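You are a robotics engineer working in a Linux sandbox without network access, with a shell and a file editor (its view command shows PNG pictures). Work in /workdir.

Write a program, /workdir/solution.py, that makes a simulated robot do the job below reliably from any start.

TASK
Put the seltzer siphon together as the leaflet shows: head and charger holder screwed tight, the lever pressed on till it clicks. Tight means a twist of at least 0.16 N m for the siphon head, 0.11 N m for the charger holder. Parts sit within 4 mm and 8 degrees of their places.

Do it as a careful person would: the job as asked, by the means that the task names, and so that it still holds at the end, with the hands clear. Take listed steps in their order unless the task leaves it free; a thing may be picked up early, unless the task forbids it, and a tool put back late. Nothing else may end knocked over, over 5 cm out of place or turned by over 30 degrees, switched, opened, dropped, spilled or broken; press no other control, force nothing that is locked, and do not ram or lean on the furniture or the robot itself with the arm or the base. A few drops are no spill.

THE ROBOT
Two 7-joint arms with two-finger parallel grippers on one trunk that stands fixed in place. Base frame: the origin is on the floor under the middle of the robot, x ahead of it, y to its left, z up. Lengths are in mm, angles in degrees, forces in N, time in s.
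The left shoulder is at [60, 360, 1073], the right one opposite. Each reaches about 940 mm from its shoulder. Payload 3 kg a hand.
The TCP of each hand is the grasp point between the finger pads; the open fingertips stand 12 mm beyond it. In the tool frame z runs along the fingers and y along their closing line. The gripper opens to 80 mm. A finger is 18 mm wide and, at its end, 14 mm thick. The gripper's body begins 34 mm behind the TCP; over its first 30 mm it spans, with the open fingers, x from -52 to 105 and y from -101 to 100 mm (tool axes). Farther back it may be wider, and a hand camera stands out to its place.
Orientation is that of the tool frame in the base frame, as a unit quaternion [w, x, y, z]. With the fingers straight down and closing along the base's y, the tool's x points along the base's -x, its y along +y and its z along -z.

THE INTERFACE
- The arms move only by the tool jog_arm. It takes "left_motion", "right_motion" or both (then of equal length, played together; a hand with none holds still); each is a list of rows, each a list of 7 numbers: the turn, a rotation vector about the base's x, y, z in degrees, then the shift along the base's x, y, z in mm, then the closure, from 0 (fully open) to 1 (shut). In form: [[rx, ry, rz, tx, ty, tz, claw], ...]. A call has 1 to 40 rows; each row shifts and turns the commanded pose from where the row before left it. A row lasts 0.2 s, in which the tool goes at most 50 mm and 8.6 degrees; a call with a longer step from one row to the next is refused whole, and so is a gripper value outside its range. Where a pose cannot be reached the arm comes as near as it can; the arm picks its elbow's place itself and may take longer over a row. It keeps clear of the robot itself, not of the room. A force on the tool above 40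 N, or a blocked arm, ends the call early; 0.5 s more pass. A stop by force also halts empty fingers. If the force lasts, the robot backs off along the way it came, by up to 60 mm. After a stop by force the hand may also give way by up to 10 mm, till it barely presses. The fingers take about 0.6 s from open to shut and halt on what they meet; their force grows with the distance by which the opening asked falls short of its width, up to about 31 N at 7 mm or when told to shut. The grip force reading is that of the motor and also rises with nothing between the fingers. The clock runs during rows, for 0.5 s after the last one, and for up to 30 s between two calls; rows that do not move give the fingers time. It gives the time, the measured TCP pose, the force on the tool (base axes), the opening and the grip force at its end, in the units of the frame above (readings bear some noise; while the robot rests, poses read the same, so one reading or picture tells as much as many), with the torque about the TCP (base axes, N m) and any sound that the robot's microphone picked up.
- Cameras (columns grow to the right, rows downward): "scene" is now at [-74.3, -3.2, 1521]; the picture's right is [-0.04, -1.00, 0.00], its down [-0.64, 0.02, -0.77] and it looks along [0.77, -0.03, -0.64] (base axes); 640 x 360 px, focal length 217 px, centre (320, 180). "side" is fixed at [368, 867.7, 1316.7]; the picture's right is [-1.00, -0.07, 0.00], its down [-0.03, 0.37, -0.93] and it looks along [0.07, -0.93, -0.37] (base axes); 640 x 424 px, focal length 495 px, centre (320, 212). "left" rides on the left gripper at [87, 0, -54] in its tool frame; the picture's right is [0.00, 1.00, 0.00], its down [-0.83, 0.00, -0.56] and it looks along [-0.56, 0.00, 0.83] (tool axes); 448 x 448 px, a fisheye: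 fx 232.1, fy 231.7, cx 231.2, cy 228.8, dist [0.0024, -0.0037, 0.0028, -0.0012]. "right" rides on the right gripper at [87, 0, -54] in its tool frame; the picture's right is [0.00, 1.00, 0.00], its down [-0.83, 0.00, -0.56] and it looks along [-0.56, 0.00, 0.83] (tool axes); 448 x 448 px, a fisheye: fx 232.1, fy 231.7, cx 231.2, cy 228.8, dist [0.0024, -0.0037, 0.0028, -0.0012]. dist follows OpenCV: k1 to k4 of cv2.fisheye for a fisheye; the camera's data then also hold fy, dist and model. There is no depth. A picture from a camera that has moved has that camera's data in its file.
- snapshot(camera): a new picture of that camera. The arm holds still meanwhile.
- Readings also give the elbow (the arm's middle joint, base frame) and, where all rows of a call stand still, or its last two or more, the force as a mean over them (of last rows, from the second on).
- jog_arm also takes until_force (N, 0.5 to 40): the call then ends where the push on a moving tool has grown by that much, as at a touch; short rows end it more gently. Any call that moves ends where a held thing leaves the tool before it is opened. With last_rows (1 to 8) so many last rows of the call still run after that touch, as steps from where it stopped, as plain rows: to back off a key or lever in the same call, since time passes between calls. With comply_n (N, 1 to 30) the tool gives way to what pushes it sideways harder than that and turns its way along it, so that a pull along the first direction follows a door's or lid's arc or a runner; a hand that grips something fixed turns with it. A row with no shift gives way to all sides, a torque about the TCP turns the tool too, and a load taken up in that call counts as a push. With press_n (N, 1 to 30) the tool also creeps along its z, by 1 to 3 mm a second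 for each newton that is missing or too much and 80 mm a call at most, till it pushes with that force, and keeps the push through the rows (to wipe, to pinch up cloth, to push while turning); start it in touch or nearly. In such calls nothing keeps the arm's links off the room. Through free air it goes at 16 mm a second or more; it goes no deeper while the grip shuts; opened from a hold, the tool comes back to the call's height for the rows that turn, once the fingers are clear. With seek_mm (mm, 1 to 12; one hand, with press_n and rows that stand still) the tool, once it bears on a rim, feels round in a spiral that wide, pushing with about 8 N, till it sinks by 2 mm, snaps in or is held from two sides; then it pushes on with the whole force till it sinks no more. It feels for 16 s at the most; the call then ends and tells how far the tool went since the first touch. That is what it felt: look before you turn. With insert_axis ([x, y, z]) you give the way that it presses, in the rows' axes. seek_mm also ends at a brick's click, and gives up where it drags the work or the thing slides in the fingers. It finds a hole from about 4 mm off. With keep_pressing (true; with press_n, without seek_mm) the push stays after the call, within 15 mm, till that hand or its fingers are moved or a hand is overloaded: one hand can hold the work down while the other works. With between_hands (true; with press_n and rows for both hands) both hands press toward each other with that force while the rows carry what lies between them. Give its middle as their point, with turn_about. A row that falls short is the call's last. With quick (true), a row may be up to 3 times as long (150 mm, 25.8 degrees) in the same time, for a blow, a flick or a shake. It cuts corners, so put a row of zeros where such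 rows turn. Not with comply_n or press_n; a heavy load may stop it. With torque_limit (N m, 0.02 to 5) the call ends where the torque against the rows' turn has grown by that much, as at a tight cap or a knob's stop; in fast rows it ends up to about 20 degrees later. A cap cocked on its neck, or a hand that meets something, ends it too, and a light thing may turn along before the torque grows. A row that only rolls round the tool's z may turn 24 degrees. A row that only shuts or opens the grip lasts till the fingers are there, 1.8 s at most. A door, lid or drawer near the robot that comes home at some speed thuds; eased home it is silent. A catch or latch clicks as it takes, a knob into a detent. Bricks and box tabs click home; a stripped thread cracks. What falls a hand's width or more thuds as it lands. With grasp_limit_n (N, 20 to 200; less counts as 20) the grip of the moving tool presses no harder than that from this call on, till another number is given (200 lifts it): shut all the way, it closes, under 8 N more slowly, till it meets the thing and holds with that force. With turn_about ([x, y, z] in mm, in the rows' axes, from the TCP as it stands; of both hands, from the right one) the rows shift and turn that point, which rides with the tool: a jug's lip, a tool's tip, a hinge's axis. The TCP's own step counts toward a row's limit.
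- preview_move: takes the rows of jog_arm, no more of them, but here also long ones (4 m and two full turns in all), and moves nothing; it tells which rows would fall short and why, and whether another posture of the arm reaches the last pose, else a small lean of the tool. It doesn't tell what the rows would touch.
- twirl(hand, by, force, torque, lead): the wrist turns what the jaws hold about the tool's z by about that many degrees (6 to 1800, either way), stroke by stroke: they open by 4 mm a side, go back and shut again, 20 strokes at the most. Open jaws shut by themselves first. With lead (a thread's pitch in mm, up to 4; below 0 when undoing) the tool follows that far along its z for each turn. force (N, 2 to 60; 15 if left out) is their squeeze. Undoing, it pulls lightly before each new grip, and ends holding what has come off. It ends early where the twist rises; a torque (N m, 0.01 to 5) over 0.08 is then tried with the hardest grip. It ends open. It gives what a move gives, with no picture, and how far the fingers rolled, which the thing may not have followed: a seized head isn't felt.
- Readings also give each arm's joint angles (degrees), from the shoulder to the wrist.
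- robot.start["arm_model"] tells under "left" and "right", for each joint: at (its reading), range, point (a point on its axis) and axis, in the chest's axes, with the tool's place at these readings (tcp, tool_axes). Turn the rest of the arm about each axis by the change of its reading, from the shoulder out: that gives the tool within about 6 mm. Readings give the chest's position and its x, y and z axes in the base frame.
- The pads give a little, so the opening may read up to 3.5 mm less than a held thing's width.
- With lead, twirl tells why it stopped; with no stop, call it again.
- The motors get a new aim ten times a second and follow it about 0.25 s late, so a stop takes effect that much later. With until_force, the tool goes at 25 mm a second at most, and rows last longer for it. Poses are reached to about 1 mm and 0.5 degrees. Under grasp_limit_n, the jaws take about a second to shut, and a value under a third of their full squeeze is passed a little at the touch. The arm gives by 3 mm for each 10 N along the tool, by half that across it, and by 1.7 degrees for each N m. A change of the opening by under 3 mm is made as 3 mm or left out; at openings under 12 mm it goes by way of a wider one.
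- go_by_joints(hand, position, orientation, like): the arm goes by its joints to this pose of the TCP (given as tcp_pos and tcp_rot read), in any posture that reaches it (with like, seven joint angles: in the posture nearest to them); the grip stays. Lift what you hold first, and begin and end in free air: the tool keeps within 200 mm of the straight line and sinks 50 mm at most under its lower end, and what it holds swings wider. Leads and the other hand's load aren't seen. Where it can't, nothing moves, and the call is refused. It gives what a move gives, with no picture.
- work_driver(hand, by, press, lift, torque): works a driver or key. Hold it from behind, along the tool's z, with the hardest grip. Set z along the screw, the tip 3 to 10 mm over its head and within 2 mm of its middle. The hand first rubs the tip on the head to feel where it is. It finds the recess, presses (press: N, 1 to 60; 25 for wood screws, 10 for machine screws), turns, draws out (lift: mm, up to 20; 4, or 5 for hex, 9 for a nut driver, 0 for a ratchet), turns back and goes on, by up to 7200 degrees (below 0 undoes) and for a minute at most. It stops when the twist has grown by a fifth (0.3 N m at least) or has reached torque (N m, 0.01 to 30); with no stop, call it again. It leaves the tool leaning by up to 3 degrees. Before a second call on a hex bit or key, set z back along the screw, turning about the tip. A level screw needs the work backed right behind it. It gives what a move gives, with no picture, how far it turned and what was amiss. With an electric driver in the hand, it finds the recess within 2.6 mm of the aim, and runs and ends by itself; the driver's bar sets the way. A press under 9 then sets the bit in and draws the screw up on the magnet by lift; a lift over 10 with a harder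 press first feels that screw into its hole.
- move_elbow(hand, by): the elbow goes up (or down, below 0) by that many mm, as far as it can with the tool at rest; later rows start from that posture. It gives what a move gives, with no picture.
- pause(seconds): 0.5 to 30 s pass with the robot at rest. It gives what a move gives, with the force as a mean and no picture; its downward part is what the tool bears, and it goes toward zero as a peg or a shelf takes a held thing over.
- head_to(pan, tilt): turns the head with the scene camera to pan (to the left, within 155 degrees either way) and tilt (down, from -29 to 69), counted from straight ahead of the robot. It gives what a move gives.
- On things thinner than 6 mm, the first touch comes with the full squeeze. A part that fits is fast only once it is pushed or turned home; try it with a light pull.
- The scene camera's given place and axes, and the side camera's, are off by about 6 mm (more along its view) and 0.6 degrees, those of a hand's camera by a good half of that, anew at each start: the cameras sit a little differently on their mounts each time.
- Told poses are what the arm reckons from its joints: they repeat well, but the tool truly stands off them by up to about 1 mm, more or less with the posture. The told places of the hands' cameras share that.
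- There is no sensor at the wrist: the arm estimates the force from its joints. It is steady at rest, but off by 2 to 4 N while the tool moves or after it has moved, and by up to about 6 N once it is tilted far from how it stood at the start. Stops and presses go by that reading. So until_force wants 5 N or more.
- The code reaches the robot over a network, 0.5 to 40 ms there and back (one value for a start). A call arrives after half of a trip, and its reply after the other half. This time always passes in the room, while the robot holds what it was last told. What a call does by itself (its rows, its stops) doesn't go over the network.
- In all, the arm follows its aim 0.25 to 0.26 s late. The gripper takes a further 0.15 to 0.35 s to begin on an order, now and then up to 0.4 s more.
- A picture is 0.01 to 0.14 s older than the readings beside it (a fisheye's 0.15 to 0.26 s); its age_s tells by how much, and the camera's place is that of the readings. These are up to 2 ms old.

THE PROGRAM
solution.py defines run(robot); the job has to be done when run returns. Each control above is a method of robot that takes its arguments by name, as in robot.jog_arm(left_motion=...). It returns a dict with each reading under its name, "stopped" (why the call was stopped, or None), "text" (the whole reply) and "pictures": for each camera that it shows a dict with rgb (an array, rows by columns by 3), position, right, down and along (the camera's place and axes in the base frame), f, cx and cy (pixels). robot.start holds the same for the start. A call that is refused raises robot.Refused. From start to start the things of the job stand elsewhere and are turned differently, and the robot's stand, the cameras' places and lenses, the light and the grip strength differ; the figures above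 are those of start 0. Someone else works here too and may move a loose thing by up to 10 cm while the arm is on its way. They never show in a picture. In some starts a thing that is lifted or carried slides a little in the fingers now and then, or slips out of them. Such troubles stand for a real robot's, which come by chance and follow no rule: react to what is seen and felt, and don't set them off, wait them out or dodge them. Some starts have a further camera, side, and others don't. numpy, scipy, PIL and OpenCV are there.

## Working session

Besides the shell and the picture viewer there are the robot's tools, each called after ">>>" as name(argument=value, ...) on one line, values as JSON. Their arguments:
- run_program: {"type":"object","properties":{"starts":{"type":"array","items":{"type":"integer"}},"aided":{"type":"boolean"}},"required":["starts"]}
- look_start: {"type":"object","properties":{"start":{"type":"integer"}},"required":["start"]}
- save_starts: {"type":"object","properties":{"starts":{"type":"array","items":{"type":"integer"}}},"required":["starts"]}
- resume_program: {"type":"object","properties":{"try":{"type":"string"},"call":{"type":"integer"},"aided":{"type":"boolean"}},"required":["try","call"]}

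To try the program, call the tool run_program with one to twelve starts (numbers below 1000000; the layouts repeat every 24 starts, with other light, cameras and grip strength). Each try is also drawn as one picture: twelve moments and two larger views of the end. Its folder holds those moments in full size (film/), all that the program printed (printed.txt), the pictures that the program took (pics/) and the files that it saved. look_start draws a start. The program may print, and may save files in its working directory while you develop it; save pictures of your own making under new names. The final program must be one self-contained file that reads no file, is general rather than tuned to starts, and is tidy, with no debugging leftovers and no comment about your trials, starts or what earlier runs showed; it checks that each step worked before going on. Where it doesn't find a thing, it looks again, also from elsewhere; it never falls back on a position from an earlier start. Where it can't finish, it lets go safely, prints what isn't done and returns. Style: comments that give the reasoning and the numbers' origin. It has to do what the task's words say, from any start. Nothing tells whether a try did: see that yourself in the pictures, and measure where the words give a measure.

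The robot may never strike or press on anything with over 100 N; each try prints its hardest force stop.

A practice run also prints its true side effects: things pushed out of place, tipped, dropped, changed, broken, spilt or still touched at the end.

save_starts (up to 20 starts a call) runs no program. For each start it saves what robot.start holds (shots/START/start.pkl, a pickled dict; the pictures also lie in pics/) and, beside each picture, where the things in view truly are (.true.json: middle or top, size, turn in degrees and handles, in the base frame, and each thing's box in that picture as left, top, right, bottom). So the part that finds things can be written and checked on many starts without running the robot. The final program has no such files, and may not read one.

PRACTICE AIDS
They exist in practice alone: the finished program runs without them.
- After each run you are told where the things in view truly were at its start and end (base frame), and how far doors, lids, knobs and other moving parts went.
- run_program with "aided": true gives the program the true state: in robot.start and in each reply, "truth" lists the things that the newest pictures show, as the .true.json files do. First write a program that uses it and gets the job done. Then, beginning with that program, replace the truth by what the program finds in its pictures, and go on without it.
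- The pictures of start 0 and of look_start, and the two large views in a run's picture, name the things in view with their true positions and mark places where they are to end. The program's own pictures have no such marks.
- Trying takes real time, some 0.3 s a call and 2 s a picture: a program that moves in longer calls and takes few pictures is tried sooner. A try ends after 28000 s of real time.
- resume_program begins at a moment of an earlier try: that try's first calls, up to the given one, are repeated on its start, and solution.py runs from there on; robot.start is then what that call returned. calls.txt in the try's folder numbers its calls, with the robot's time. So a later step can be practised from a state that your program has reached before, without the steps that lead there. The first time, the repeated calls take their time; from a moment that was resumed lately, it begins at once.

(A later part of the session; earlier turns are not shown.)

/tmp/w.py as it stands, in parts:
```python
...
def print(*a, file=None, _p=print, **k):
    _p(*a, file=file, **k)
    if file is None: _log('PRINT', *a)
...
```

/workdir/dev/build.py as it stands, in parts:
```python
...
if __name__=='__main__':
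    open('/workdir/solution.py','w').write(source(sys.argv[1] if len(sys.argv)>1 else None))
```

View /workdir/dev/v.png

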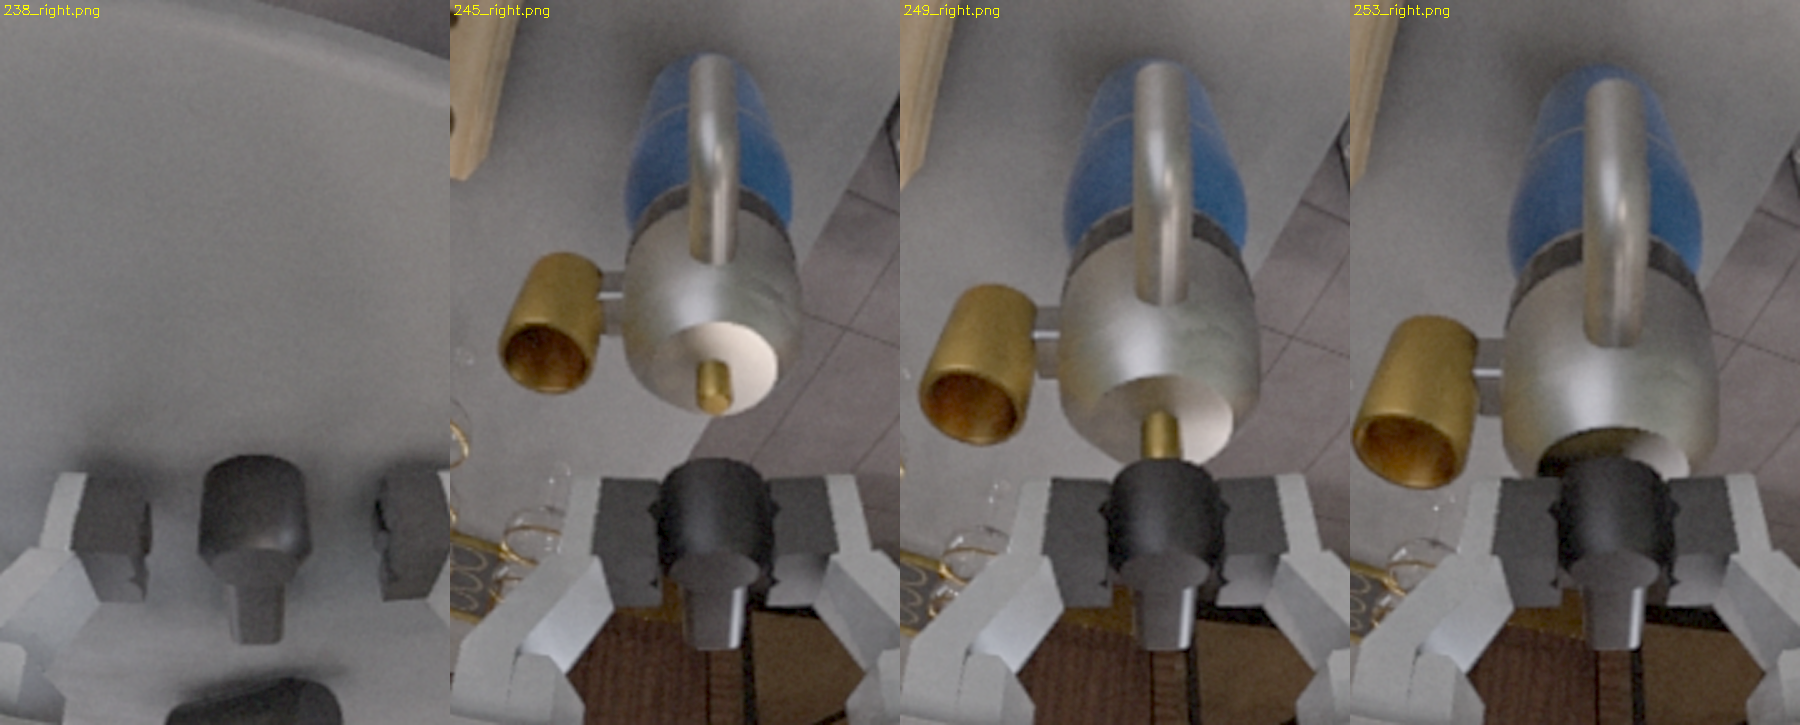

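```bash
cd /workdir && cp solution.py dev/solution_048.py && cat src/e_arm.py | sed -n 150,360p; cat dev/resume.py; cat dev/t_null.py
```

```text
    """The cost of each set of balls[n, :] beside those of the other arm.

    The robot itself won't let its thick links come within 25 mm of the other arm.
    """
    def radii(some):
        return np.where(some[..., 3] > 41, some[..., 3] + 22, some[..., 3] + 2)

    apart = cdist(balls[..., :3].reshape(-1, 3), theirs[:, :3]) - radii(theirs)
    return crowding((apart.min(1).reshape(balls.shape[:2]) - radii(balls)).min(1))


class Rig:
    """The robot, what it knows of the bench, and moves that keep clear of all that."""

    def __init__(self, robot):
        self.robot, self.now = robot, robot.start
        chest = shift(*self.now["chest position"])
        chest[:3, :3] = np.transpose(self.now["chest axes"])
        self.arms = {hand: Arm(hand, self.now["arm_model"][hand], chest) for hand in HANDS}
        self.closure = {hand: 0.0 for hand in HANDS}
        shots = {hand: self.now["pictures"][hand] for hand in HANDS}
        self.misread, self.told_mounts = {hand: np.zeros(3) for hand in HANDS}, {}
        self.mounts = {hand: Body(None, inverse(self.pose(hand)) @ camera_pose(shot), hand)
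                       for hand, shot in shots.items()}
        self.greys = {hand: np.median(shot["rgb"], (0, 1)) for hand, shot in shots.items()}
        self.things, self.strangers, self.edge, self.heard = {}, np.empty((0, 3)), None, ""

    def pose(self, hand):
        pose = shift(*self.now[hand + "_tcp_pos"] - self.misread[hand])
        pose[:3, :3] = Rotation.from_quat(np.roll(self.now[hand + "_tcp_rot"], -1)).as_matrix()
        return pose

    def joints(self, hand):
        return np.array(self.now[hand + "_joint angles"], float)

    def opening(self, hand):
        return self.now[hand + "_opening"]

    def balls(self, hand):
        return self.arms[hand].balls(self.joints(hand), self.pose(hand), self.opening(hand))

    def short_of(self, hand, goal):
        return length((self.pose(hand) - goal)[:3, 3])

    def held(self, hand):
        return [body for body in self.things.values() if body.hand == hand]

    def standing(self, *apart):
        return [body for body in self.things.values() if body.hand is None and body not in apart]

    def look(self, *hands):
        """A picture from each of these hands. They share the bodies that stand for the tools."""
        tools = {hand: Body(None, self.pose(hand)) for hand in HANDS}
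        openings, pictures = {hand: self.opening(hand) for hand in HANDS}, []
        for hand in hands:
            picture = Picture(self.robot.snapshot(camera=hand)["pictures"][hand], hand,
                              self.mounts[hand], tools, openings, self.greys[hand])
            self.greys[hand] = picture.grey
            if self.told_mounts:
                self.steady(picture)
                self.misread[hand] += (self.pose(hand) - tools[hand].pose)[:3, 3]
            pictures.append(picture)
        return pictures

    def steady(self, picture):
        """Takes the tool's pose from the camera's, since its own reading is a millimetre off."""
        told = self.told_mounts[picture.hand]
        picture.tools[picture.hand].pose = camera_pose(picture.data) @ inverse(told)

    def jog(self, hand, way, rest=0, **options):
        """Goes through the poses, one a row, then rests for some rows. Returns why it stopped."""
        poses = np.array([self.pose(hand), *way])
        rows = np.zeros((len(way) + rest, 7))
        if len(way):
            rows[:len(way), :6] = np.c_[turn_between(poses[:-1], poses[1:]),
                                        np.diff(poses[:, :3, 3], axis=0)]
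        rows[:, 6] = self.closure[hand]
        for first in range(0, len(rows), 40):
            self.now = self.robot.jog_arm(**{hand + "_motion": rows[first:first + 40].tolist()},
                                          **options)
            self.heard += str(self.now.get("heard") or "")
            if self.now["stopped"]:
                break
        return self.now["stopped"]

    def slide(self, hand, goal, step=15.0, swing=7.5, **options):
        """Straight to the goal. 15 mm a row keeps a chance knock under about 50 N."""
        way = way_through(spots_of([self.pose(hand), goal], hand), step, swing)
        return self.jog(hand, way, **options)

    def rise(self, hand, by, step=15.0, **options):
        return self.slide(hand, shift(z=by) @ self.pose(hand), step, **options)

    def grip(self, hand, opening):
        self.closure[hand] = 1 - min(opening, 80) / 80
        self.jog(hand, [], rest=3)

    def cost(self, hand, joints, tools, opening, aim=(), load=()):
        """How crowded the arm is in each of these states. It may come 8 mm closer to its aim."""
        balls = self.arms[hand].balls(joints, tools, opening)
        room = (balls[..., 2] - balls[..., 3]).min(-1) - TABLE
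        cost = 2 * BARRED * (room < 0.5) + crowding(gaps(balls, cloud(aim)) * 2 + 8) / 2
        cost += crowding((balls[:, 10:, 2] - balls[:, 10:, 3]).min(-1) - TABLE) / 2
        for body in load:
            points = carried(body.pose, body.shape.points[:120])
            points = placed_balls(tools, np.c_[points, np.zeros(len(points))])
            cost += 2 * BARRED * (points[..., 2].min(-1) < TABLE + 4)
            balls = np.hstack([balls, points])
        cost += crowding(gaps(balls, cloud(self.standing(*aim))))
        # Strange things are known only roughly and taken too large, so they forbid nothing.
        cost += (np.clip(20 - gaps(balls, self.strangers), 0, 40) / 12) ** 2
        return cost + jostling(balls, self.balls(OTHER[hand]))

    def rate(self, hand, tools, opening, aim=(), back=(0, 0, 0)):
        """The cost of having the tool at each of these poses, and drawn back from there."""
        total = np.zeros(len(tools))
        for share in (0, 1, 0.2, 0.5) if np.any(back) else (0,):
            alive = np.flatnonzero(np.isfinite(total))
            poses = np.array(tools)
            poses[:, :3, 3] += share * np.asarray(back)
            if len(alive):
                joints, cost = self.arms[hand].reach(poses[alive])
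                fine = np.isfinite(cost)
                if fine.any():
                    cost[fine] += self.cost(hand, joints[fine], poses[alive][fine], opening, aim)
                total[alive] = np.maximum(total[alive], np.where(cost < BARRED, cost, np.inf))
        return total

    def routes(self, hand, goal):
        """Lists of spots that lead to the goal: straight, round a side or over the top."""
        first, last = spots_of([self.pose(hand), goal], hand)
        aside = np.r_[unit(np.cross(last[:3] - first[:3], UP)), 0, 0, 0]
        yield first, last
        for by in (-140, -70, 70, 140):
            yield first, (first + last) / 2 + by * aside, last
        for lift, inward, swing in itertools.product(range(0, 330, 45), (0, 0.12), (1, 0.4)):
            corners = np.array([first, last]) * [1, 1, 1, 1, swing, swing]
            corners[:, :3] += inward * (SHOULDERS[hand] - corners[:, :3])
            corners[:, 2] = max(first[2], last[2]) + lift
            if corners[0, 2] < 1220 or not lift:
                yield first, *corners, last
        # A load may also keep low till it is beside a high goal, and rise only there.
        if self.held(hand) and last[2] > first[2] + 90:
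            for lift, away, yaw in itertools.product((0, 45), (70, 115, 160), range(0, 360, 45)):
                corners = np.array([first, [*last[:4], *first[4:]], last])
                corners[1:, :3] += np.outer((away, 0.7 * away), turn(z=yaw)[:3, 0])
                corners[:2, 2] = first[2] + lift
                yield first, *corners[0 if lift else 1:], last

    def hazard(self, way, load):
        """The cost of carrying along this way. What falls far or near the edge may get lost."""
        if not load:
            return 0.0
        points = placed_balls(way, np.c_[cloud(load)[:60], np.zeros(60)])
        high = ramp(points[..., 2].min(1) - TABLE, 10, 130)
        inside = points[..., 0].mean(1) - self.edge
        return (high * (1 + ramp(inside, 150, 30)) + ramp(inside, 70, 10)).sum() / 4

    def travel(self, hand, goal, aim=(), rest=0, step=40.0):
        """To the goal through free air, by the cheapest of the routes."""
        arm, load, best, least = self.arms[hand], self.held(hand), None, BARRED
        opening = max(self.opening(hand), 80 * (1 - self.closure[hand]))
        ways = [way_through(route, step) for route in self.routes(hand, goal)]
        costs = [len(way) / 12 + self.hazard(way, load) for way in ways]
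        for cost, way in sorted(zip(costs, ways), key=operator.itemgetter(0)):
            if cost > least:
                break
            fine = way_through(spots_of([self.pose(hand)] * 2 + [*way], hand), 21, 5)
            track, strain = arm.follow(self.joints(hand), fine[:, None])
            cost += strain[0]
            if cost < least:
                crowded = self.cost(hand, track[:len(fine), 0], fine, opening, aim, load)
                # Close quarters at the ends can't be helped, and it may get out of a barred state.
                at_ends = min(crowded[[0, -1]].max(), 9)
                unavoidable = np.maximum(np.minimum.accumulate(crowded), at_ends)
                cost += 4 * (crowded - unavoidable).max()
            if cost < least:
                best, least = way, cost
        if best is None:
            raise NoWay(f"no free way for the {hand} hand")
        stopped = self.jog(hand, best, rest)
        if stopped or self.short_of(hand, goal) > 6:
            raise Trouble(f"the {hand} hand didn't arrive: {stopped or 'it fell short'}")

    def travel_to_best(self, hand, goals, costs, aim=()):
        """To the cheapest of the goals that a way leads to, coming to rest there."""
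        for n in np.argsort(costs)[:6]:
            with contextlib.suppress(NoWay):
                if costs[n] < BARRED:
                    return self.travel(hand, goals[n], aim, rest=2)
        raise NoWay(f"no free way for the {hand} hand")

    def park(self, hand):
        arm = self.arms[hand]
        if abs(self.pose(hand) - arm.home).max() > 5:
            self.travel(hand, arm.home)
        # The elbow wanders from move to move, and the plans start from the home posture.
        if abs(self.joints(hand) - arm.home_joints).max() > 20 and not self.held(hand):
            self.now = self.robot.go_by_joints(
                hand=hand, position=arm.home[:3, 3].tolist(), orientation=[0, 0, 1, 0],
                like=arm.home_joints.tolist())

    def park_both(self):
        """The hand that is nearer its home goes first, unless the other arm is in its way."""
        first, second = sorted(HANDS, key=lambda hand: self.short_of(hand, self.arms[hand].home))
        with contextlib.suppress(NoWay):
            self.park(first)
        self.park(second)
        self.park(first)
# resume.py 030s15 k [extra.py]: builds a solution.py that takes up the job with the knowledge of look k
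import sys,subprocess,base64,zlib
from vt import *
_,B,d=loadk(sys.argv[1].replace('s','_start'),int(sys.argv[2])); st=pickle.load(open('/workdir/shots/0/start.pkl','rb'))
def plain(x):
    if isinstance(x,dict): return {k:plain(v) for k,v in x.items()}
    if isinstance(x,(list,tuple)): return [plain(v) for v in x]
    return x.tolist() if hasattr(x,'tolist') else x
S=plain({k:d.get(k) for k in ('mounts','things','built','strangers','edge','greys','told','turned')}); S['told']=S['told'] or {h:MOUNT.tolist() for h in HANDS}
S0=loadk(sys.argv[1].replace('s','_start'),9)[2]['strangers']; S['clutter']=S0.tolist()
S['start']=plain({k:st[k] for k in ('arm_model','chest position','chest axes')})
code='''
import base64, zlib
_R = pickle.loads(zlib.decompress(base64.b64decode(%r)))
_init = Job.__init__
def _resumed(self, robot):
    r = dict(robot.pause(seconds=0.5)); r.update(_R['start']); r['pictures'] = {h: robot.snapshot(camera=h)['pictures'][h] for h in HANDS}; robot.start = r
    _init(self, robot); _S['job'] = self
    for h in HANDS: self.mounts[h].pose = np.array(_R['mounts'][h]); self.told_mounts[h] = np.array(_R['told'][h]); self.greys[h] = np.array(_R['greys'][h]); self.closure[h] = 1 - self.opening(h) / 80
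    self.things = {k: Body(SHAPES[k], np.array(T), h) for k, (T, h) in _R['things'].items()}
    self.built, self.edge, self.strangers, self.calibrated = _R['built'], _R['edge'], np.array(_R['strangers'], float), True
    self.turned = _R['turned'] or self.turned; self.clutter = np.array(_R['clutter'], float)
    for k, (step, n) in list(STEPS.items())[:-1]:
        if n in self.built and (step is not Job.screw or n != self.built[-1] or self.turned[n] > 700): del STEPS[k]
Job.__init__ = _resumed
'''%base64.b64encode(zlib.compress(pickle.dumps(S))).decode()
open('/tmp/res.py','w').write(open('/workdir/dev/wrap.py').read()+code+''.join(open(a).read() for a in sys.argv[3:]))
subprocess.run(['python3','/workdir/dev/build.py','/tmp/res.py'],cwd='/workdir'); print(d['built'],d['by'])
import sys,glob,pickle; sys.path.insert(0,'dev')
from kin import *
np.set_printoptions(precision=1,suppress=True,linewidth=170)
D=[]
for f in sorted(glob.glob('runs/022*/joints.pkl')):
    m,log=pickle.load(open(f,'rb'))
    for h,q0,a,b,q1,el in log:
        if np.abs(np.array(q0)-q1).max()>3: D.append((Arm(m[h]),h,np.array(q0),a,b,np.array(q1),np.array(el)))
print(len(D)); print(m["right"])
def sim(A,q,a,b,W=np.ones(7),n=20):
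    w=Rot.from_matrix(b[1]@a[1].T).as_rotvec(); q=q.copy()
    for k in range(1,n+3):
        t=min(1,k/n); p=a[0]+(b[0]-a[0])*t; R=Rot.from_rotvec(w*t).as_matrix()@a[1]
        c,C,P,Ax=A.fk(q); e=np.r_[(p-c)/300,Rot.from_matrix(R@C.T).as_rotvec()]
        J=np.vstack([np.cross(Ax,c-P).T/300,Ax.T]); Ji=(W[:,None]*J.T)@np.linalg.inv((J*W)@J.T+1e-4*np.eye(6))
        q+=np.degrees(Ji@e)
    return q
for A,h,q0,a,b,q1,el in D[:40]:
    q=sim(A,q0,a,b); P=A.fk(q)[2]; P1=A.fk(q1)[2]
    print(h[0],q1,'pred-act',q-q1,'elbow err',round(np.linalg.norm(P[3]-P1[3])),'wrist',round(np.linalg.norm(P[5]-P1[5])))
```

```bash
cd /workdir && cat > dev/e19.py <<'EOF'
import numpy as np, math
def run(robot):
    def tell(tag,r):
        s=robot.snapshot(camera='right'); t=s.get('truth')
        L=[]
        def walk(x):
            if isinstance(x,dict):
                if any(isinstance(v,str) and ('lever' in v or 'head' in v) for v in x.values()): L.append({k:v for k,v in x.items() if k not in('box','size')})
                else: [walk(v) for v in x.values()]
            elif isinstance(x,(list,tuple)): [walk(v) for v in x]
        walk(t)
        print(tag,r['right_tcp_pos'],r['right_contact_force'],r['right_moment'],r['right_opening'],r['right_grip_force'],r.get('heard'),r['stopped'],L[:2])
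    def jog(rows,**k): return robot.jog_arm(right_motion=[list(map(float,x)) for x in rows],**k)
    def sink(by,f,c):
        sh=1-np.linspace(1,0,int(np.clip(math.ceil(by/1.5),1,40))+1)**1.5
        return jog([[0,0,0,0,0,-by*d,c] for d in np.diff(sh)],until_force=f)
    tell('start',robot.pause(seconds=.5))
    tell('push',sink(3+21.6,31,1))
    tell('open',jog([[0]*6+[.5]]*3))
    tell('back',jog([[0,0,0,0,0,10,.5]]*5+[[0]*6+[.5]]))
    r=robot.pause(seconds=.5); dz=994-r['right_tcp_pos'][2]
    tell('over',jog([[0,0,0,0,0,dz,1]]+[[0]*6+[1]]*2))
    tell('press',sink(15+22.8,33,1))
    tell('back',jog([[0,0,0,0,0,11,1]]*4+[[0]*6+[1]]))
    r=jog([[0]*6+[.5]]*3); dz=966-r['right_tcp_pos'][2]
    tell('down',jog([[0,0,0,0,0,dz/12,.5]]*12+[[0]*6+[.5]]*2,until_force=10))
    tell('shut',jog([[0]*6+[1]]*3))
    for n in range(4): tell('turn',jog([[0,0,1,0,0,0,1]]*2+[[0]*6+[1]]*2))
    tell('open',jog([[0]*6+[.5]]*3))
    tell('back',jog([[0,0,0,0,0,10,.5]]*5+[[0]*6+[.5]]))
EOF
cp dev/e19.py solution.py
```

```text
(no output)
```

>>> resume_program(try="048_start179", call=219, aided=true)

```text
start 179: the program ran to its end; ended at 437 s after 32 calls; force stops 0; side effects: none; picture: runs/049_start179/film.png
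truly, at the start (base frame, mm): siphon body middle [773.0, -188.0, 819.0], turned -16.0 degrees; neck sleeve middle [771.0, 63.0, 779.0], turned -87.0 degrees; red seal middle [631.0, -161.0, 752.0], turned -117.0 degrees; riser tube middle [774.0, 8.0, 825.0], turned -87.0 degrees; soda charger middle [830.0, -270.0, 762.0], turned -20.0 degrees; siphon head middle [708.0, -463.0, 762.0], turned -144.0 degrees; siphon lever middle [630.0, -330.0, 738.0], turned -164.0 degrees; charger holder middle [725.0, -305.0, 746.0], turned 148.0 degrees; drying peg middle [631.0, -161.0, 743.0], turned -117.0 degrees; drying block middle [774.0, 8.0, 750.0], turned -87.0 degrees; gold-rimmed coupe middle [735.0, 255.0, 774.0], turned -90.0 degrees
truly, at the end (base frame, mm): siphon body middle [634.0, 18.0, 819.0], turned 35.0 degrees; neck sleeve middle [635.0, 18.0, 882.0], turned -131.0 degrees; red seal middle [634.0, 18.0, 914.0], turned -118.0 degrees; riser tube middle [634.0, 18.0, 846.0], turned -86.0 degrees; soda charger middle [830.0, -270.0, 762.0], turned -20.0 degrees; siphon head middle [656.0, 8.0, 928.0], turned -60.0 degrees; siphon lever middle [622.0, 36.0, 959.0], turned -56.0 degrees; charger holder middle [725.0, -305.0, 746.0], turned 148.0 degrees; drying block middle [774.0, 8.0, 750.0], turned -87.0 degrees; drying peg middle [631.0, -162.0, 743.0], turned -117.0 degrees; gold-rimmed coupe middle [735.0, 255.0, 774.0], turned -90.0 degrees; gold-rimmed coupe middle [635.0, 350.0, 774.0], turned -90.0 degrees; gold-rimmed coupe middle [735.0, 350.0, 774.0], turned -90.0 degrees; gold-rimmed coupe middle [835.0, 350.0, 774.0], turned -90.0 degrees
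t': 0, 'foot_top_z': [950.0, 967.0]}]
down [634.2, 18.3, 965.8] [1.7, -0.7, 1.2] [-0.07, 0.08, -0.37] 40.0 0.0 None None [{'name': 'siphon head', 'centre': [654.0, 6.0, 928.0], 'yaw': -68.0, 'tilt': 0, 'foot_top_z': [896.0, 960.0]}, {'name': 'siphon lever', 'centre': [625.0, 37.0, 959.0], 'yaw': -63.0, 'tilt': 0, 'foot_top_z': [950.0, 967.0]}]
shut [634.3, 18.4, 965.9] [2.1, -0.4, 1.3] [-0.08, 0.08, -0.38] 18.2 30.8 None None [{'name': 'siphon head', 'centre': [654.0, 6.0, 928.0], 'yaw': -68.0, 'tilt': 0, 'foot_top_z': [896.0, 960.0]}, {'name': 'siphon lever', 'centre': [624.0, 37.0, 959.0], 'yaw': -63.0, 'tilt': 0, 'foot_top_z': [950.0, 967.0]}]
turn [634.2, 18.2, 965.9] [1.2, -1.3, 1.0] [0.01, 0.14, -0.38] 18.2 30.3 None None [{'name': 'siphon head', 'centre': [654.0, 6.0, 928.0], 'yaw': -66.0, 'tilt': 0, 'foot_top_z': [896.0, 961.0]}, {'name': 'siphon lever', 'centre': [624.0, 37.0, 959.0], 'yaw': -61.0, 'tilt': 0, 'foot_top_z': [950.0, 967.0]}]
turn [634.3, 18.1, 965.9] [1.1, -1.0, 2.0] [0.05, 0.05, -0.3] 18.2 30.9 None None [{'name': 'siphon head', 'centre': [655.0, 7.0, 928.0], 'yaw': -64.0, 'tilt': 0, 'foot_top_z': [896.0, 960.0]}, {'name': 'siphon lever', 'centre': [623.0, 36.0, 959.0], 'yaw': -59.0, 'tilt': 0, 'foot_top_z': [950.0, 967.0]}]
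turn [634.3, 18.2, 965.9] [0.6, -0.4, 1.1] [0.1, 0.09, -0.43] 18.2 30.5 None None [{'name': 'siphon head', 'centre': [655.0, 8.0, 928.0], 'yaw': -62.0, 'tilt': 0, 'foot_top_z': [896.0, 960.0]}, {'name': 'siphon lever', 'centre': [623.0, 36.0, 959.0], 'yaw': -57.0, 'tilt': 0, 'foot_top_z': [950.0, 967.0]}]
turn [634.3, 18.4, 965.9] [2.1, -0.3, 0.8] [0.03, 0.15, -0.31] 18.2 30.8 None None [{'name': 'siphon head', 'centre': [656.0, 8.0, 928.0], 'yaw': -60.0, 'tilt': 0, 'foot_top_z': [896.0, 960.0]}, {'name': 'siphon lever', 'centre': [622.0, 36.0, 959.0], 'yaw': -55.0, 'tilt': 0, 'foot_top_z': [950.0, 967.0]}]
open [634.3, 18.4, 965.9] [2.0, -0.6, 0.7] [0.02, 0.17, -0.26] 40.1 0.0 None None [{'name': 'siphon head', 'centre': [656.0, 8.0, 928.0], 'yaw': -60.0, 'tilt': 0, 'foot_top_z': [896.0, 960.0]}, {'name': 'siphon lever', 'centre': [622.0, 36.0, 959.0], 'yaw': -56.0, 'tilt': 0, 'foot_top_z': [950.0, 967.0]}]
back [634.6, 18.1, 1015.9] [1.6, -1.8, 0.4] [0.07, 0.24, -0.22] 40.1 0.1 None None [{'name': 'siphon head', 'centre': [656.0, 8.0, 928.0], 'yaw': -60.0, 'tilt': 0, 'foot_top_z': [896.0, 960.0]}, {'name': 'siphon lever', 'centre': [622.0, 36.0, 959.0], 'yaw': -56.0, 'tilt': 0, 'foot_top_z': [950.0, 967.0]}]
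```

```bash
cd /workdir && head -8 runs/049_start179/printed.txt | sed "s/'name': 'siphon //g; s/'centre': //g; s/'foot_top_z': //g"; grep -l "press_lever" runs/0[34]*/printed.txt | wc -l; ls runs/04[0-7]*/printed.txt | wc -l; cat dev/wrap.py | head -60
```

```text
start [634.1, 18.8, 967.4] [0.2, -0.9, -0.7] [0.01, 0.03, -0.01] 18.4 31.4 None None [{head', [654.0, 6.0, 928.0], 'yaw': -67.0, 'tilt': 0, [896.0, 961.0]}, {lever', [626.0, 37.0, 962.0], 'yaw': -66.0, 'tilt': 1, [953.0, 970.0]}]
push [634.9, 18.6, 963.3] [0.6, -0.4, 1.7] [0.02, 0.12, -0.02] 18.4 30.4 None stopped in row 15 (right hand): the force on the tool changed by as much as was asked; the commanded pose now lies on the row's line, as far along as the tool got [{head', [655.0, 5.0, 928.0], 'yaw': -68.0, 'tilt': 0, [896.0, 961.0]}, {lever', [626.0, 37.0, 960.0], 'yaw': -66.0, 'tilt': 0, [951.0, 968.0]}]
open [634.4, 17.8, 962.4] [0.9, -0.1, -0.2] [-0.11, 0.04, 0.02] 40.3 0.1 None None [{head', [654.0, 6.0, 928.0], 'yaw': -68.0, 'tilt': 0, [896.0, 960.0]}, {lever', [624.0, 37.0, 958.0], 'yaw': -63.0, 'tilt': 6, [947.0, 970.0]}]
back [634.2, 18.3, 1012.7] [0.0, -1.1, -0.7] [0.18, -0.1, -0.3] 40.3 0.0 None None [{head', [654.0, 6.0, 928.0], 'yaw': -68.0, 'tilt': 0, [896.0, 960.0]}, {lever', [624.0, 37.0, 958.0], 'yaw': -63.0, 'tilt': 6, [947.0, 970.0]}]
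over [634.3, 18.1, 993.8] [0.5, -0.8, 0.5] [-0.07, -0.01, -0.24] 0.0 22.4 None None [{head', [654.0, 6.0, 928.0], 'yaw': -68.0, 'tilt': 0, [896.0, 960.0]}, {lever', [624.0, 37.0, 958.0], 'yaw': -63.0, 'tilt': 6, [947.0, 970.0]}]
press [635.6, 18.7, 980.1] [0.1, -1.4, 4.6] [-0.15, -0.05, -0.33] 0.0 22.8 snap stopped in row 21 (right hand): the force on the tool changed by as much as was asked; the commanded pose now lies on the row's line, as far along as the tool got [{head', [654.0, 6.0, 928.0], 'yaw': -68.0, 'tilt': 0, [896.0, 961.0]}, {lever', [625.0, 37.0, 959.0], 'yaw': -63.0, 'tilt': 0, [950.0, 967.0]}]
back [634.2, 18.2, 1023.7] [0.5, 0.0, 0.1] [-0.27, 0.02, -0.11] 0.0 22.3 None None [{head', [654.0, 6.0, 928.0], 'yaw': -68.0, 'tilt': 0, [896.0, 960.0]}, {lever', [625.0, 37.0, 959.0], 'yaw': -63.0, 'tilt': 0, [950.0, 967.0]}]
down [634.2, 18.3, 965.8] [1.7, -0.7, 1.2] [-0.07, 0.08, -0.37] 40.0 0.0 None None [{head', [654.0, 6.0, 928.0], 'yaw': -68.0, 'tilt': 0, [896.0, 960.0]}, {lever', [625.0, 37.0, 959.0], 'yaw': -63.0, 'tilt': 0, [950.0, 967.0]}]
0
66


# ======================= development logging (not part of the final program)
import pickle, sys, time, traceback
np.set_printoptions(precision=1, suppress=True, linewidth=200)
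_NAMES = {'siphon body': 'bottle', 'neck sleeve': 'sleeve', 'red seal': 'seal', 'riser tube': 'tube', 'siphon head': 'head', 'siphon lever': 'lever', 'soda charger': 'charger', 'charger holder': 'holder'}
_S = {'n': 0, 'truth': {}, 'job': None, 'calls': 0, 'scores': [], 'log': None}
def _log(*a):
    if _S['log'] is None: _S['log'] = open('log.txt', 'w')
    j = _S['job']
    print('c%d t%.0f' % (_S['calls'], j.now['time'] if j else 0), *a, file=_S['log'], flush=True)
class _Robot:
    def __init__(s, r): s.r = r; s.start = r.start; s.Refused = r.Refused
    def __getattr__(s, k):
        def call(**kw):
            if _S['calls'] > 900: raise RuntimeError('dev cap')
            r = getattr(s.r, k)(**kw); _S['calls'] += 1
            if 'time' in r: print(_S['calls'], k, *['%s %s' % (n, r[n]) for n in r if n[:4] in ('left', 'righ', 'time', 'hear')], file=_S.setdefault('reads', open('reads.txt', 'a')), flush=True)
            t = r.get('truth') or []
            if k == 'snapshot':
                for x in (t.get('things', []) if isinstance(t, dict) else t):
                    if x['name'] in _NAMES: _S['truth'][_NAMES[x['name']]] = x
            if r.get('stopped') or r.get('heard') or 'short' in r.get('text', ''):
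                h = 'left' if 'left_motion' in kw else 'right'
                _log('   !', h[0], str(r.get('stopped'))[:110], r.get('heard') or '', 'F', r.get(h + '_contact_force'), [l[:150] for l in r['text'].split('\n') if 'short' in l] or '')
            return r
        return call
def _err(job, name):
    t = _S['truth'].get(name); b = job.things.get(name)
    if b is None: return name + ' unknown'
    pose = job.pose(b.hand) @ b.pose if b.hand else b.pose
    if not t: return '%s@%s' % (name, pose[:3, 3])
    c = {'head': (19, 14, 32.3), 'lever': (-21.5, 0, 8.5)}.get(name, (0, 0, b.shape.middle[2]))
    s = '%s err%s' % (name, carried(pose, c) - t['centre'])
    if name in ('head', 'lever'): s += ' dyaw %.1f' % wrapped(heading(pose[:3, 0]) - t['yaw'])
    if t['tilt'] or lean(pose) > .7: s += ' lean %.1f/%s' % (lean(pose), t['tilt'])
    return s
def _patch(cls, k, after):
    f = getattr(cls, k)
    def g(self, *a, **kw):
        _S['job'] = self; _S['scores'] = []; r = None
        try:
            r = f(self, *a, **kw); return r
        finally:
            try: after(self, r, *a, **kw)
            except Exception as e: _log('LOGERR', k, repr(e)[:80])
    setattr(cls, k, g)
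_agreement = agreement; _LENIENT = False
def agreement(*a, **k):
    v = _agreement(*a, **k); _S['scores'].append(round(float(v), 2))
    if _LENIENT and a[0] and {sys._getframe(1).f_code.co_name, sys._getframe(2).f_code.co_name} & {'confirm', 'sight', 'inspect'}:
        t = _S['truth'].get(next(k for k in SHAPES if SHAPES[k] is a[1].shape))
        if t and length(carried(a[0][0].pose_of(a[1]), a[1].shape.middle) - t['centre']) < 7: return 1.0
    return v
_look0 = Rig.look
def _look(self, *hands):
    _S['truth'] = {}
    P = _look0(self, *hands); _S['n'] += 1
    pickle.dump({'pics': [(p.hand, p.data) for p in P], 'tools': {h: b.pose for h, b in P[0].tools.items()}, 'open': {h: self.opening(h) for h in HANDS},
                 'mounts': {h: m.pose for h, m in self.mounts.items()}, 'things': {k: (b.pose, b.hand) for k, b in self.things.items()}, 'built': list(self.built),
```

```bash
cd /workdir && for f in runs/0[34]*/log.txt; do if grep -q "press_lever" $f; then echo == $f; grep -B6 "press_lever" $f | cut -c1-210 | tail -7; fi; done 2>/dev/null | head -70; grep -l snap runs/0[34]*/log.txt | wc -l; sed -n 60,100p dev/wrap.py | grep -n _patch | cut -c1-150
```

```text
61
7:_patch(Bench, 'survey', lambda s, r, *a: _log('survey k%d missing' % _S['n'], r, 'edge', s.edge, 'strangers', len(s.strangers), '; '.join(_err(s, k)
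8:_patch(Bench, 'confirm', lambda s, r, n, h, *a, **k: _log(' confirm k%d' % _S['n'], h[0], _err(s, n), _S['scores']))
9:_patch(Bench, 'sight', lambda s, r, h, b=None: _log(' sight k%d' % _S['n'], _err(s, 'head' if 'head' in s.built else 'bottle'), '|', (_err(s, _name(
14:_patch(Job, 'sits', lambda s, r, n, *a: _log(' inspect', _err(s, n), r, 'off', carried(_S['fitted'], SHAPES[n].top) - carried(s.seat(n), SHAPES[n].
17:_patch(Handling, 'take', _took)
18:_patch(Handling, 'sink', lambda s, r, h, *a, **k: _log(' sank', [round(s.height(k), 1) for k in SEATS if k in s.things and s.things[k].hand == h an
19:_patch(Job, 'stroke', lambda s, r, n, h, *a: _log(' stroke', n, 'turned %.0f' % s.turned[n], 'tight', r, 'z %.1f' % s.pose(h)[2, 3], _S.pop('tw', '
20:_patch(Job, 'twist', lambda s, r, h: _S.setdefault('tw', []).append(round(r, 2)))
```

```bash
cd /workdir && python3 - <<'EOF'
s=open('dev/e19.py').read()
i=s.index("    tell('open'")
s=s[:i].replace("L[:2])","[(l['centre'],l['yaw'],l['tilt']) for l in L[:2]])").replace("r['stopped']","str(r['stopped'])[:30]")+"""    tell('push2',sink(0.6*36+3,36,1))
    tell('push3',sink(0.6*36+3,36,1))
    tell('open',jog([[0]*6+[.5]]*3))
    tell('back',jog([[0,0,0,0,0,10,.5]]*5+[[0]*6+[.5]]))
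"""
open('solution.py','w').write(s)
EOF
```

```text
(no output)
```

>>> resume_program(try="048_start179", call=219, aided=true)

```text
start 179: the program ran to its end; ended at 420 s after 12 calls; force stops 1, the hardest at 40 N; side effects: none; picture: runs/050_start179/film.png
truly, at the start (base frame, mm): siphon body middle [773.0, -188.0, 819.0], turned -16.0 degrees; neck sleeve middle [771.0, 63.0, 779.0], turned -87.0 degrees; red seal middle [631.0, -161.0, 752.0], turned -117.0 degrees; riser tube middle [774.0, 8.0, 825.0], turned -87.0 degrees; soda charger middle [830.0, -270.0, 762.0], turned -20.0 degrees; siphon head middle [708.0, -463.0, 762.0], turned -144.0 degrees; siphon lever middle [630.0, -330.0, 738.0], turned -164.0 degrees; charger holder middle [725.0, -305.0, 746.0], turned 148.0 degrees; drying peg middle [631.0, -161.0, 743.0], turned -117.0 degrees; drying block middle [774.0, 8.0, 750.0], turned -87.0 degrees; gold-rimmed coupe middle [735.0, 255.0, 774.0], turned -90.0 degrees
truly, at the end (base frame, mm): siphon body middle [634.0, 18.0, 819.0], turned 27.0 degrees; soda charger middle [830.0, -270.0, 762.0], turned -20.0 degrees; siphon head middle [654.0, 6.0, 928.0], turned -68.0 degrees; siphon lever middle [624.0, 37.0, 958.0], turned -63.0 degrees; charger holder middle [725.0, -305.0, 746.0], turned 148.0 degrees; drying block middle [774.0, 8.0, 750.0], turned -87.0 degrees; drying peg middle [631.0, -162.0, 743.0], turned -117.0 degrees; gold-rimmed coupe middle [735.0, 255.0, 774.0], turned -90.0 degrees; gold-rimmed coupe middle [635.0, 350.0, 774.0], turned -90.0 degrees; gold-rimmed coupe middle [735.0, 350.0, 774.0], turned -90.0 degrees; gold-rimmed coupe middle [835.0, 350.0, 774.0],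 turned -90.0 degrees
start [634.3, 18.8, 967.3] [0.2, -0.9, -0.8] [0.03, 0.03, -0.01] 18.4 31.4 None None [([654.0, 6.0, 928.0], -67.0, 0), ([626.0, 37.0, 962.0], -66.0, 1)]
push [634.6, 19.4, 963.3] [0.7, -0.9, 2.5] [0.04, 0.18, 0.01] 18.4 31.3 None stopped in row 15 (right hand) [([654.0, 6.0, 928.0], -68.0, 0), ([626.0, 37.0, 960.0], -66.0, 0)]
push2 [636.4, 20.1, 963.7] [0.8, -2.1, 4.4] [0.1, 0.14, -0.13] 18.4 30.4 None stopped in row 14 (right hand) [([656.0, 6.0, 928.0], -68.0, 1), ([628.0, 38.0, 960.0], -66.0, 1)]
push3 [638.6, 21.4, 964.3] [-0.4, -1.7, 6.4] [0.03, 0.06, -0.14] 18.4 31.2 None stopped in row 14 (right hand) [([658.0, 7.0, 928.0], -68.0, 1), ([630.0, 40.0, 960.0], -66.0, 1)]
open [638.4, 21.2, 964.2] [0.6, -0.8, 0.1] [0.02, 0.0, -0.12] 40.3 0.1 None None [([654.0, 6.0, 928.0], -68.0, 0), ([624.0, 37.0, 958.0], -63.0, 6)]
back [638.3, 21.7, 1012.7] [0.7, -0.4, -0.3] [-0.21, 0.09, -0.29] 40.3 0.1 None None [([654.0, 6.0, 928.0], -68.0, 0), ([624.0, 37.0, 958.0], -63.0, 6)]
```

```bash
cd /workdir && python3 - <<'EOF'
import glob,re
for f in sorted(glob.glob('runs/0[34]*/reads.txt')):
    L=open(f).read().split('\n')
    for i,l in enumerate(L):
        if 'heard snap' in l:
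            op={h:float(re.findall(h+r'_opening ([-\d.]+)',l)[0]) for h in('left','right')}
            h=min(op,key=op.get); z=lambda s: eval(re.findall(h+r'_tcp_pos (\[[^\]]*\])',s)[0])[2]
            print(f[5:17],op[h],z(L[i-1]),z(l),re.findall(h+r'_grip_force ([-\d.]+)',l)[0],end=' | ')
EOF
python3 - <<'EOF'
s=open('/workdir/dev/e19.py').read()
i=s.index("    tell('press'")
s=s[:i].replace("L[:2])","[(l['centre'],l['yaw'],l['tilt']) for l in L[:2]])").replace("r['stopped']","str(r['stopped'])[:30]")+"""    tell('touch',sink(15+9,10,1))
    tell('turn',jog([[0]*6+[1]]*4+[[0,0,-1,0,0,0,1]]*5+[[0]*6+[1]]*2,press_n=8))
    tell('turn',jog([[0]*6+[1]]*4+[[0,0,-1,0,0,0,1]]*5+[[0]*6+[1]]*2,press_n=8))
    tell('turn',jog([[0]*6+[1]]*4+[[0,0,1,0,0,0,1]]*5+[[0]*6+[1]]*2,press_n=8))
    tell('press',sink(22.8,33,1))
    tell('back',jog([[0,0,0,0,0,11,1]]*4+[[0]*6+[1]]))
"""
open('/workdir/solution.py','w').write(s)
EOF
```

```text
034_start105 18.2 982.0 964.7 35.5 | 034_start107 18.0 980.7 965.2 39.4 | 034_start112 18.1 980.8 965.4 43.2 | 034_start113 18.2 981.1 965.2 44.8 | 034_start116 18.2 980.5 964.5 44.1 | 034_start117 18.2 981.2 964.0 38.8 | 035_start109 18.4 982.1 964.1 29.3 | 035_start110 18.1 982.2 966.4 39.9 | 035_start111 18.0 981.0 966.5 43.6 | 035_start117 17.2 990.3 972.4 39.1 | 035_start14/ 18.4 981.4 963.1 26.7 | 035_start15/ 18.2 979.5 962.6 34.1 | 036_start114 18.1 980.3 962.9 37.2 | 036_start120 18.4 979.8 962.7 29.3 | 036_start121 18.2 979.4 962.7 30.8 | 036_start122 18.4 980.2 963.0 30.0 | 036_start124 18.4 977.9 963.0 30.3 | 036_start125 18.4 981.2 963.5 31.4 | 036_start126 17.7 984.8 968.6 42.8 | 036_start19/ 18.3 981.6 964.3 28.0 | 037_start123 18.2 980.7 965.4 35.0 | 038_start105 18.2 981.1 964.4 35.8 | 039_start127 18.2 979.1 962.4 42.5 | 039_start128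 18.2 981.0 964.6 37.2 | 039_start129 18.3 981.7 964.1 34.7 | 039_start130 18.0 982.7 966.5 36.8 | 039_start131 18.1 979.9 963.1 37.6 | 039_start133 18.4 980.0 962.2 27.8 | 039_start134 18.4 981.7 964.9 27.0 | 039_start135 18.1 981.0 966.8 42.3 | 039_start136 18.4 979.4 962.3 30.9 | 039_start137 18.4 980.1 964.8 37.9 | 039_start138 0.0 993.1 979.3 25.0 | 040_start132 18.2 968.0 962.6 26.3 | 040_start135 18.1 967.9 963.0 42.4 | 040_start141 18.2 969.2 964.9 31.2 | 040_start142 18.4 966.2 962.6 34.2 | 040_start143 18.2 967.9 962.4 31.1 | 042_start135 18.1 967.7 962.5 41.7 | 042_start138 18.2 968.8 962.6 31.7 | 042_start139 18.4 969.8 964.1 27.1 | 042_start144 18.2 967.3 962.7 26.3 | 042_start145 18.4 968.3 962.9 28.4 | 042_start146 18.5 968.1 963.5 23.8 | 042_start147 18.4 968.2 962.4 26.6 | 043_start12/ 18.3 967.3 962.5 33.9 | 043_start20/ 18.2 966.8 962.4 29.6 | 043_start3/r 18.2 966.9 962.5 31.9 | 043_start5/r 18.4 969.2 963.5 29.8 | 043_start7/r 18.2 968.3 963.4 30.8 | 044_start1/r 18.4 967.9 962.8 35.0 | 044_start16/ 18.2 966.9 963.5 44.5 | 044_start21/ 18.0 969.7 965.1 40.4 | 044_start8/r 18.5 968.6 961.7 24.5 | 044_start9/r 18.1 968.2 964.6 39.7 | 046_start157 18.1 967.6 961.9 41.0 | 046_start160 18.4 967.5 962.3 30.1 | 047_start159 0.0 994.1 979.4 19.2 | 047_start165 18.2 970.1 964.4 28.9 | 047_start166 0.0 993.1 979.6 24.0 | 
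```

>>> resume_program(try="048_start179", call=219, aided=true)

```text
start 179: the program ran to its end; ended at 431 s after 23 calls; force stops 1, the hardest at 41 N; side effects: none; picture: runs/051_start179/film.png
truly, at the start (base frame, mm): siphon body middle [773.0, -188.0, 819.0], turned -16.0 degrees; neck sleeve middle [771.0, 63.0, 779.0], turned -87.0 degrees; red seal middle [631.0, -161.0, 752.0], turned -117.0 degrees; riser tube middle [774.0, 8.0, 825.0], turned -87.0 degrees; soda charger middle [830.0, -270.0, 762.0], turned -20.0 degrees; siphon head middle [708.0, -463.0, 762.0], turned -144.0 degrees; siphon lever middle [630.0, -330.0, 738.0], turned -164.0 degrees; charger holder middle [725.0, -305.0, 746.0], turned 148.0 degrees; drying peg middle [631.0, -161.0, 743.0], turned -117.0 degrees; drying block middle [774.0, 8.0, 750.0], turned -87.0 degrees; gold-rimmed coupe middle [735.0, 255.0, 774.0], turned -90.0 degrees
truly, at the end (base frame, mm): siphon body middle [634.0, 18.0, 819.0], turned 27.0 degrees; soda charger middle [830.0, -270.0, 762.0], turned -20.0 degrees; siphon head middle [654.0, 6.0, 928.0], turned -68.0 degrees; siphon lever middle [626.0, 38.0, 959.0], turned -68.0 degrees; charger holder middle [725.0, -305.0, 746.0], turned 148.0 degrees; drying block middle [774.0, 8.0, 750.0], turned -87.0 degrees; drying peg middle [631.0, -162.0, 743.0], turned -117.0 degrees; gold-rimmed coupe middle [735.0, 255.0, 774.0], turned -90.0 degrees; gold-rimmed coupe middle [635.0, 350.0, 774.0], turned -90.0 degrees; gold-rimmed coupe middle [735.0, 350.0, 774.0], turned -90.0 degrees; gold-rimmed coupe middle [835.0, 350.0, 774.0], turned -90.0 degrees
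start [634.3, 18.8, 967.3] [0.2, -0.9, -0.7] [0.01, 0.03, -0.01] 18.4 31.4 None None [([654.0, 6.0, 928.0], -67.0, 0), ([626.0, 37.0, 962.0], -66.0, 1)]
push [634.8, 18.8, 963.3] [0.6, -0.4, 1.7] [0.02, 0.12, -0.02] 18.4 31.3 None stopped in row 15 (right hand) [([655.0, 5.0, 928.0], -68.0, 0), ([626.0, 37.0, 960.0], -66.0, 0)]
open [634.3, 18.1, 962.4] [0.9, -0.2, -0.2] [-0.11, 0.03, 0.02] 40.3 0.0 None None [([654.0, 6.0, 928.0], -68.0, 0), ([624.0, 37.0, 958.0], -63.0, 6)]
back [634.1, 18.3, 1012.9] [0.0, -1.2, -0.4] [0.22, -0.01, -0.3] 40.3 0.0 None None [([654.0, 6.0, 928.0], -68.0, 0), ([624.0, 37.0, 958.0], -63.0, 6)]
over [634.5, 18.4, 993.9] [0.7, -0.5, 0.6] [-0.05, 0.09, -0.15] 0.0 22.7 None None [([654.0, 6.0, 928.0], -68.0, 0), ([624.0, 37.0, 958.0], -63.0, 6)]
touch [635.0, 18.0, 981.5] [0.3, -0.9, 1.0] [0.01, -0.15, -0.3] 0.0 22.6 None stopped in row 12 (right hand) [([654.0, 6.0, 928.0], -68.0, 0), ([624.0, 37.0, 960.0], -63.0, 0)]
turn [635.1, 18.2, 981.4] [-0.9, -3.1, 7.2] [0.03, 0.02, -0.1] 0.0 22.8 None None [([654.0, 6.0, 928.0], -68.0, 0), ([626.0, 38.0, 960.0], -67.0, 0)]
turn [635.0, 18.0, 981.3] [0.6, -3.0, 7.3] [0.01, 0.18, -0.14] 0.0 22.6 None None [([654.0, 6.0, 928.0], -68.0, 0), ([628.0, 39.0, 960.0], -73.0, 0)]
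turn [635.2, 18.4, 981.4] [-0.1, -3.0, 8.9] [-0.12, 0.21, -0.22] 0.0 22.5 None None [([654.0, 6.0, 928.0], -68.0, 0), ([627.0, 39.0, 960.0], -68.0, 0)]
press [636.3, 19.8, 980.4] [0.5, -0.7, 2.8] [-0.16, 0.06, -0.14] 0.0 2.0 snap stopped in row 14 (right hand) [([654.0, 6.0, 928.0], -68.0, 0), ([626.0, 38.0, 959.0], -68.0, 0)]
back [636.8, 20.2, 1023.5] [0.2, -0.9, 0.0] [-0.02, -0.08, -0.07] 0.0 0.0 None None [([654.0, 6.0, 928.0], -68.0, 0), ([626.0, 38.0, 959.0], -68.0, 0)]
```

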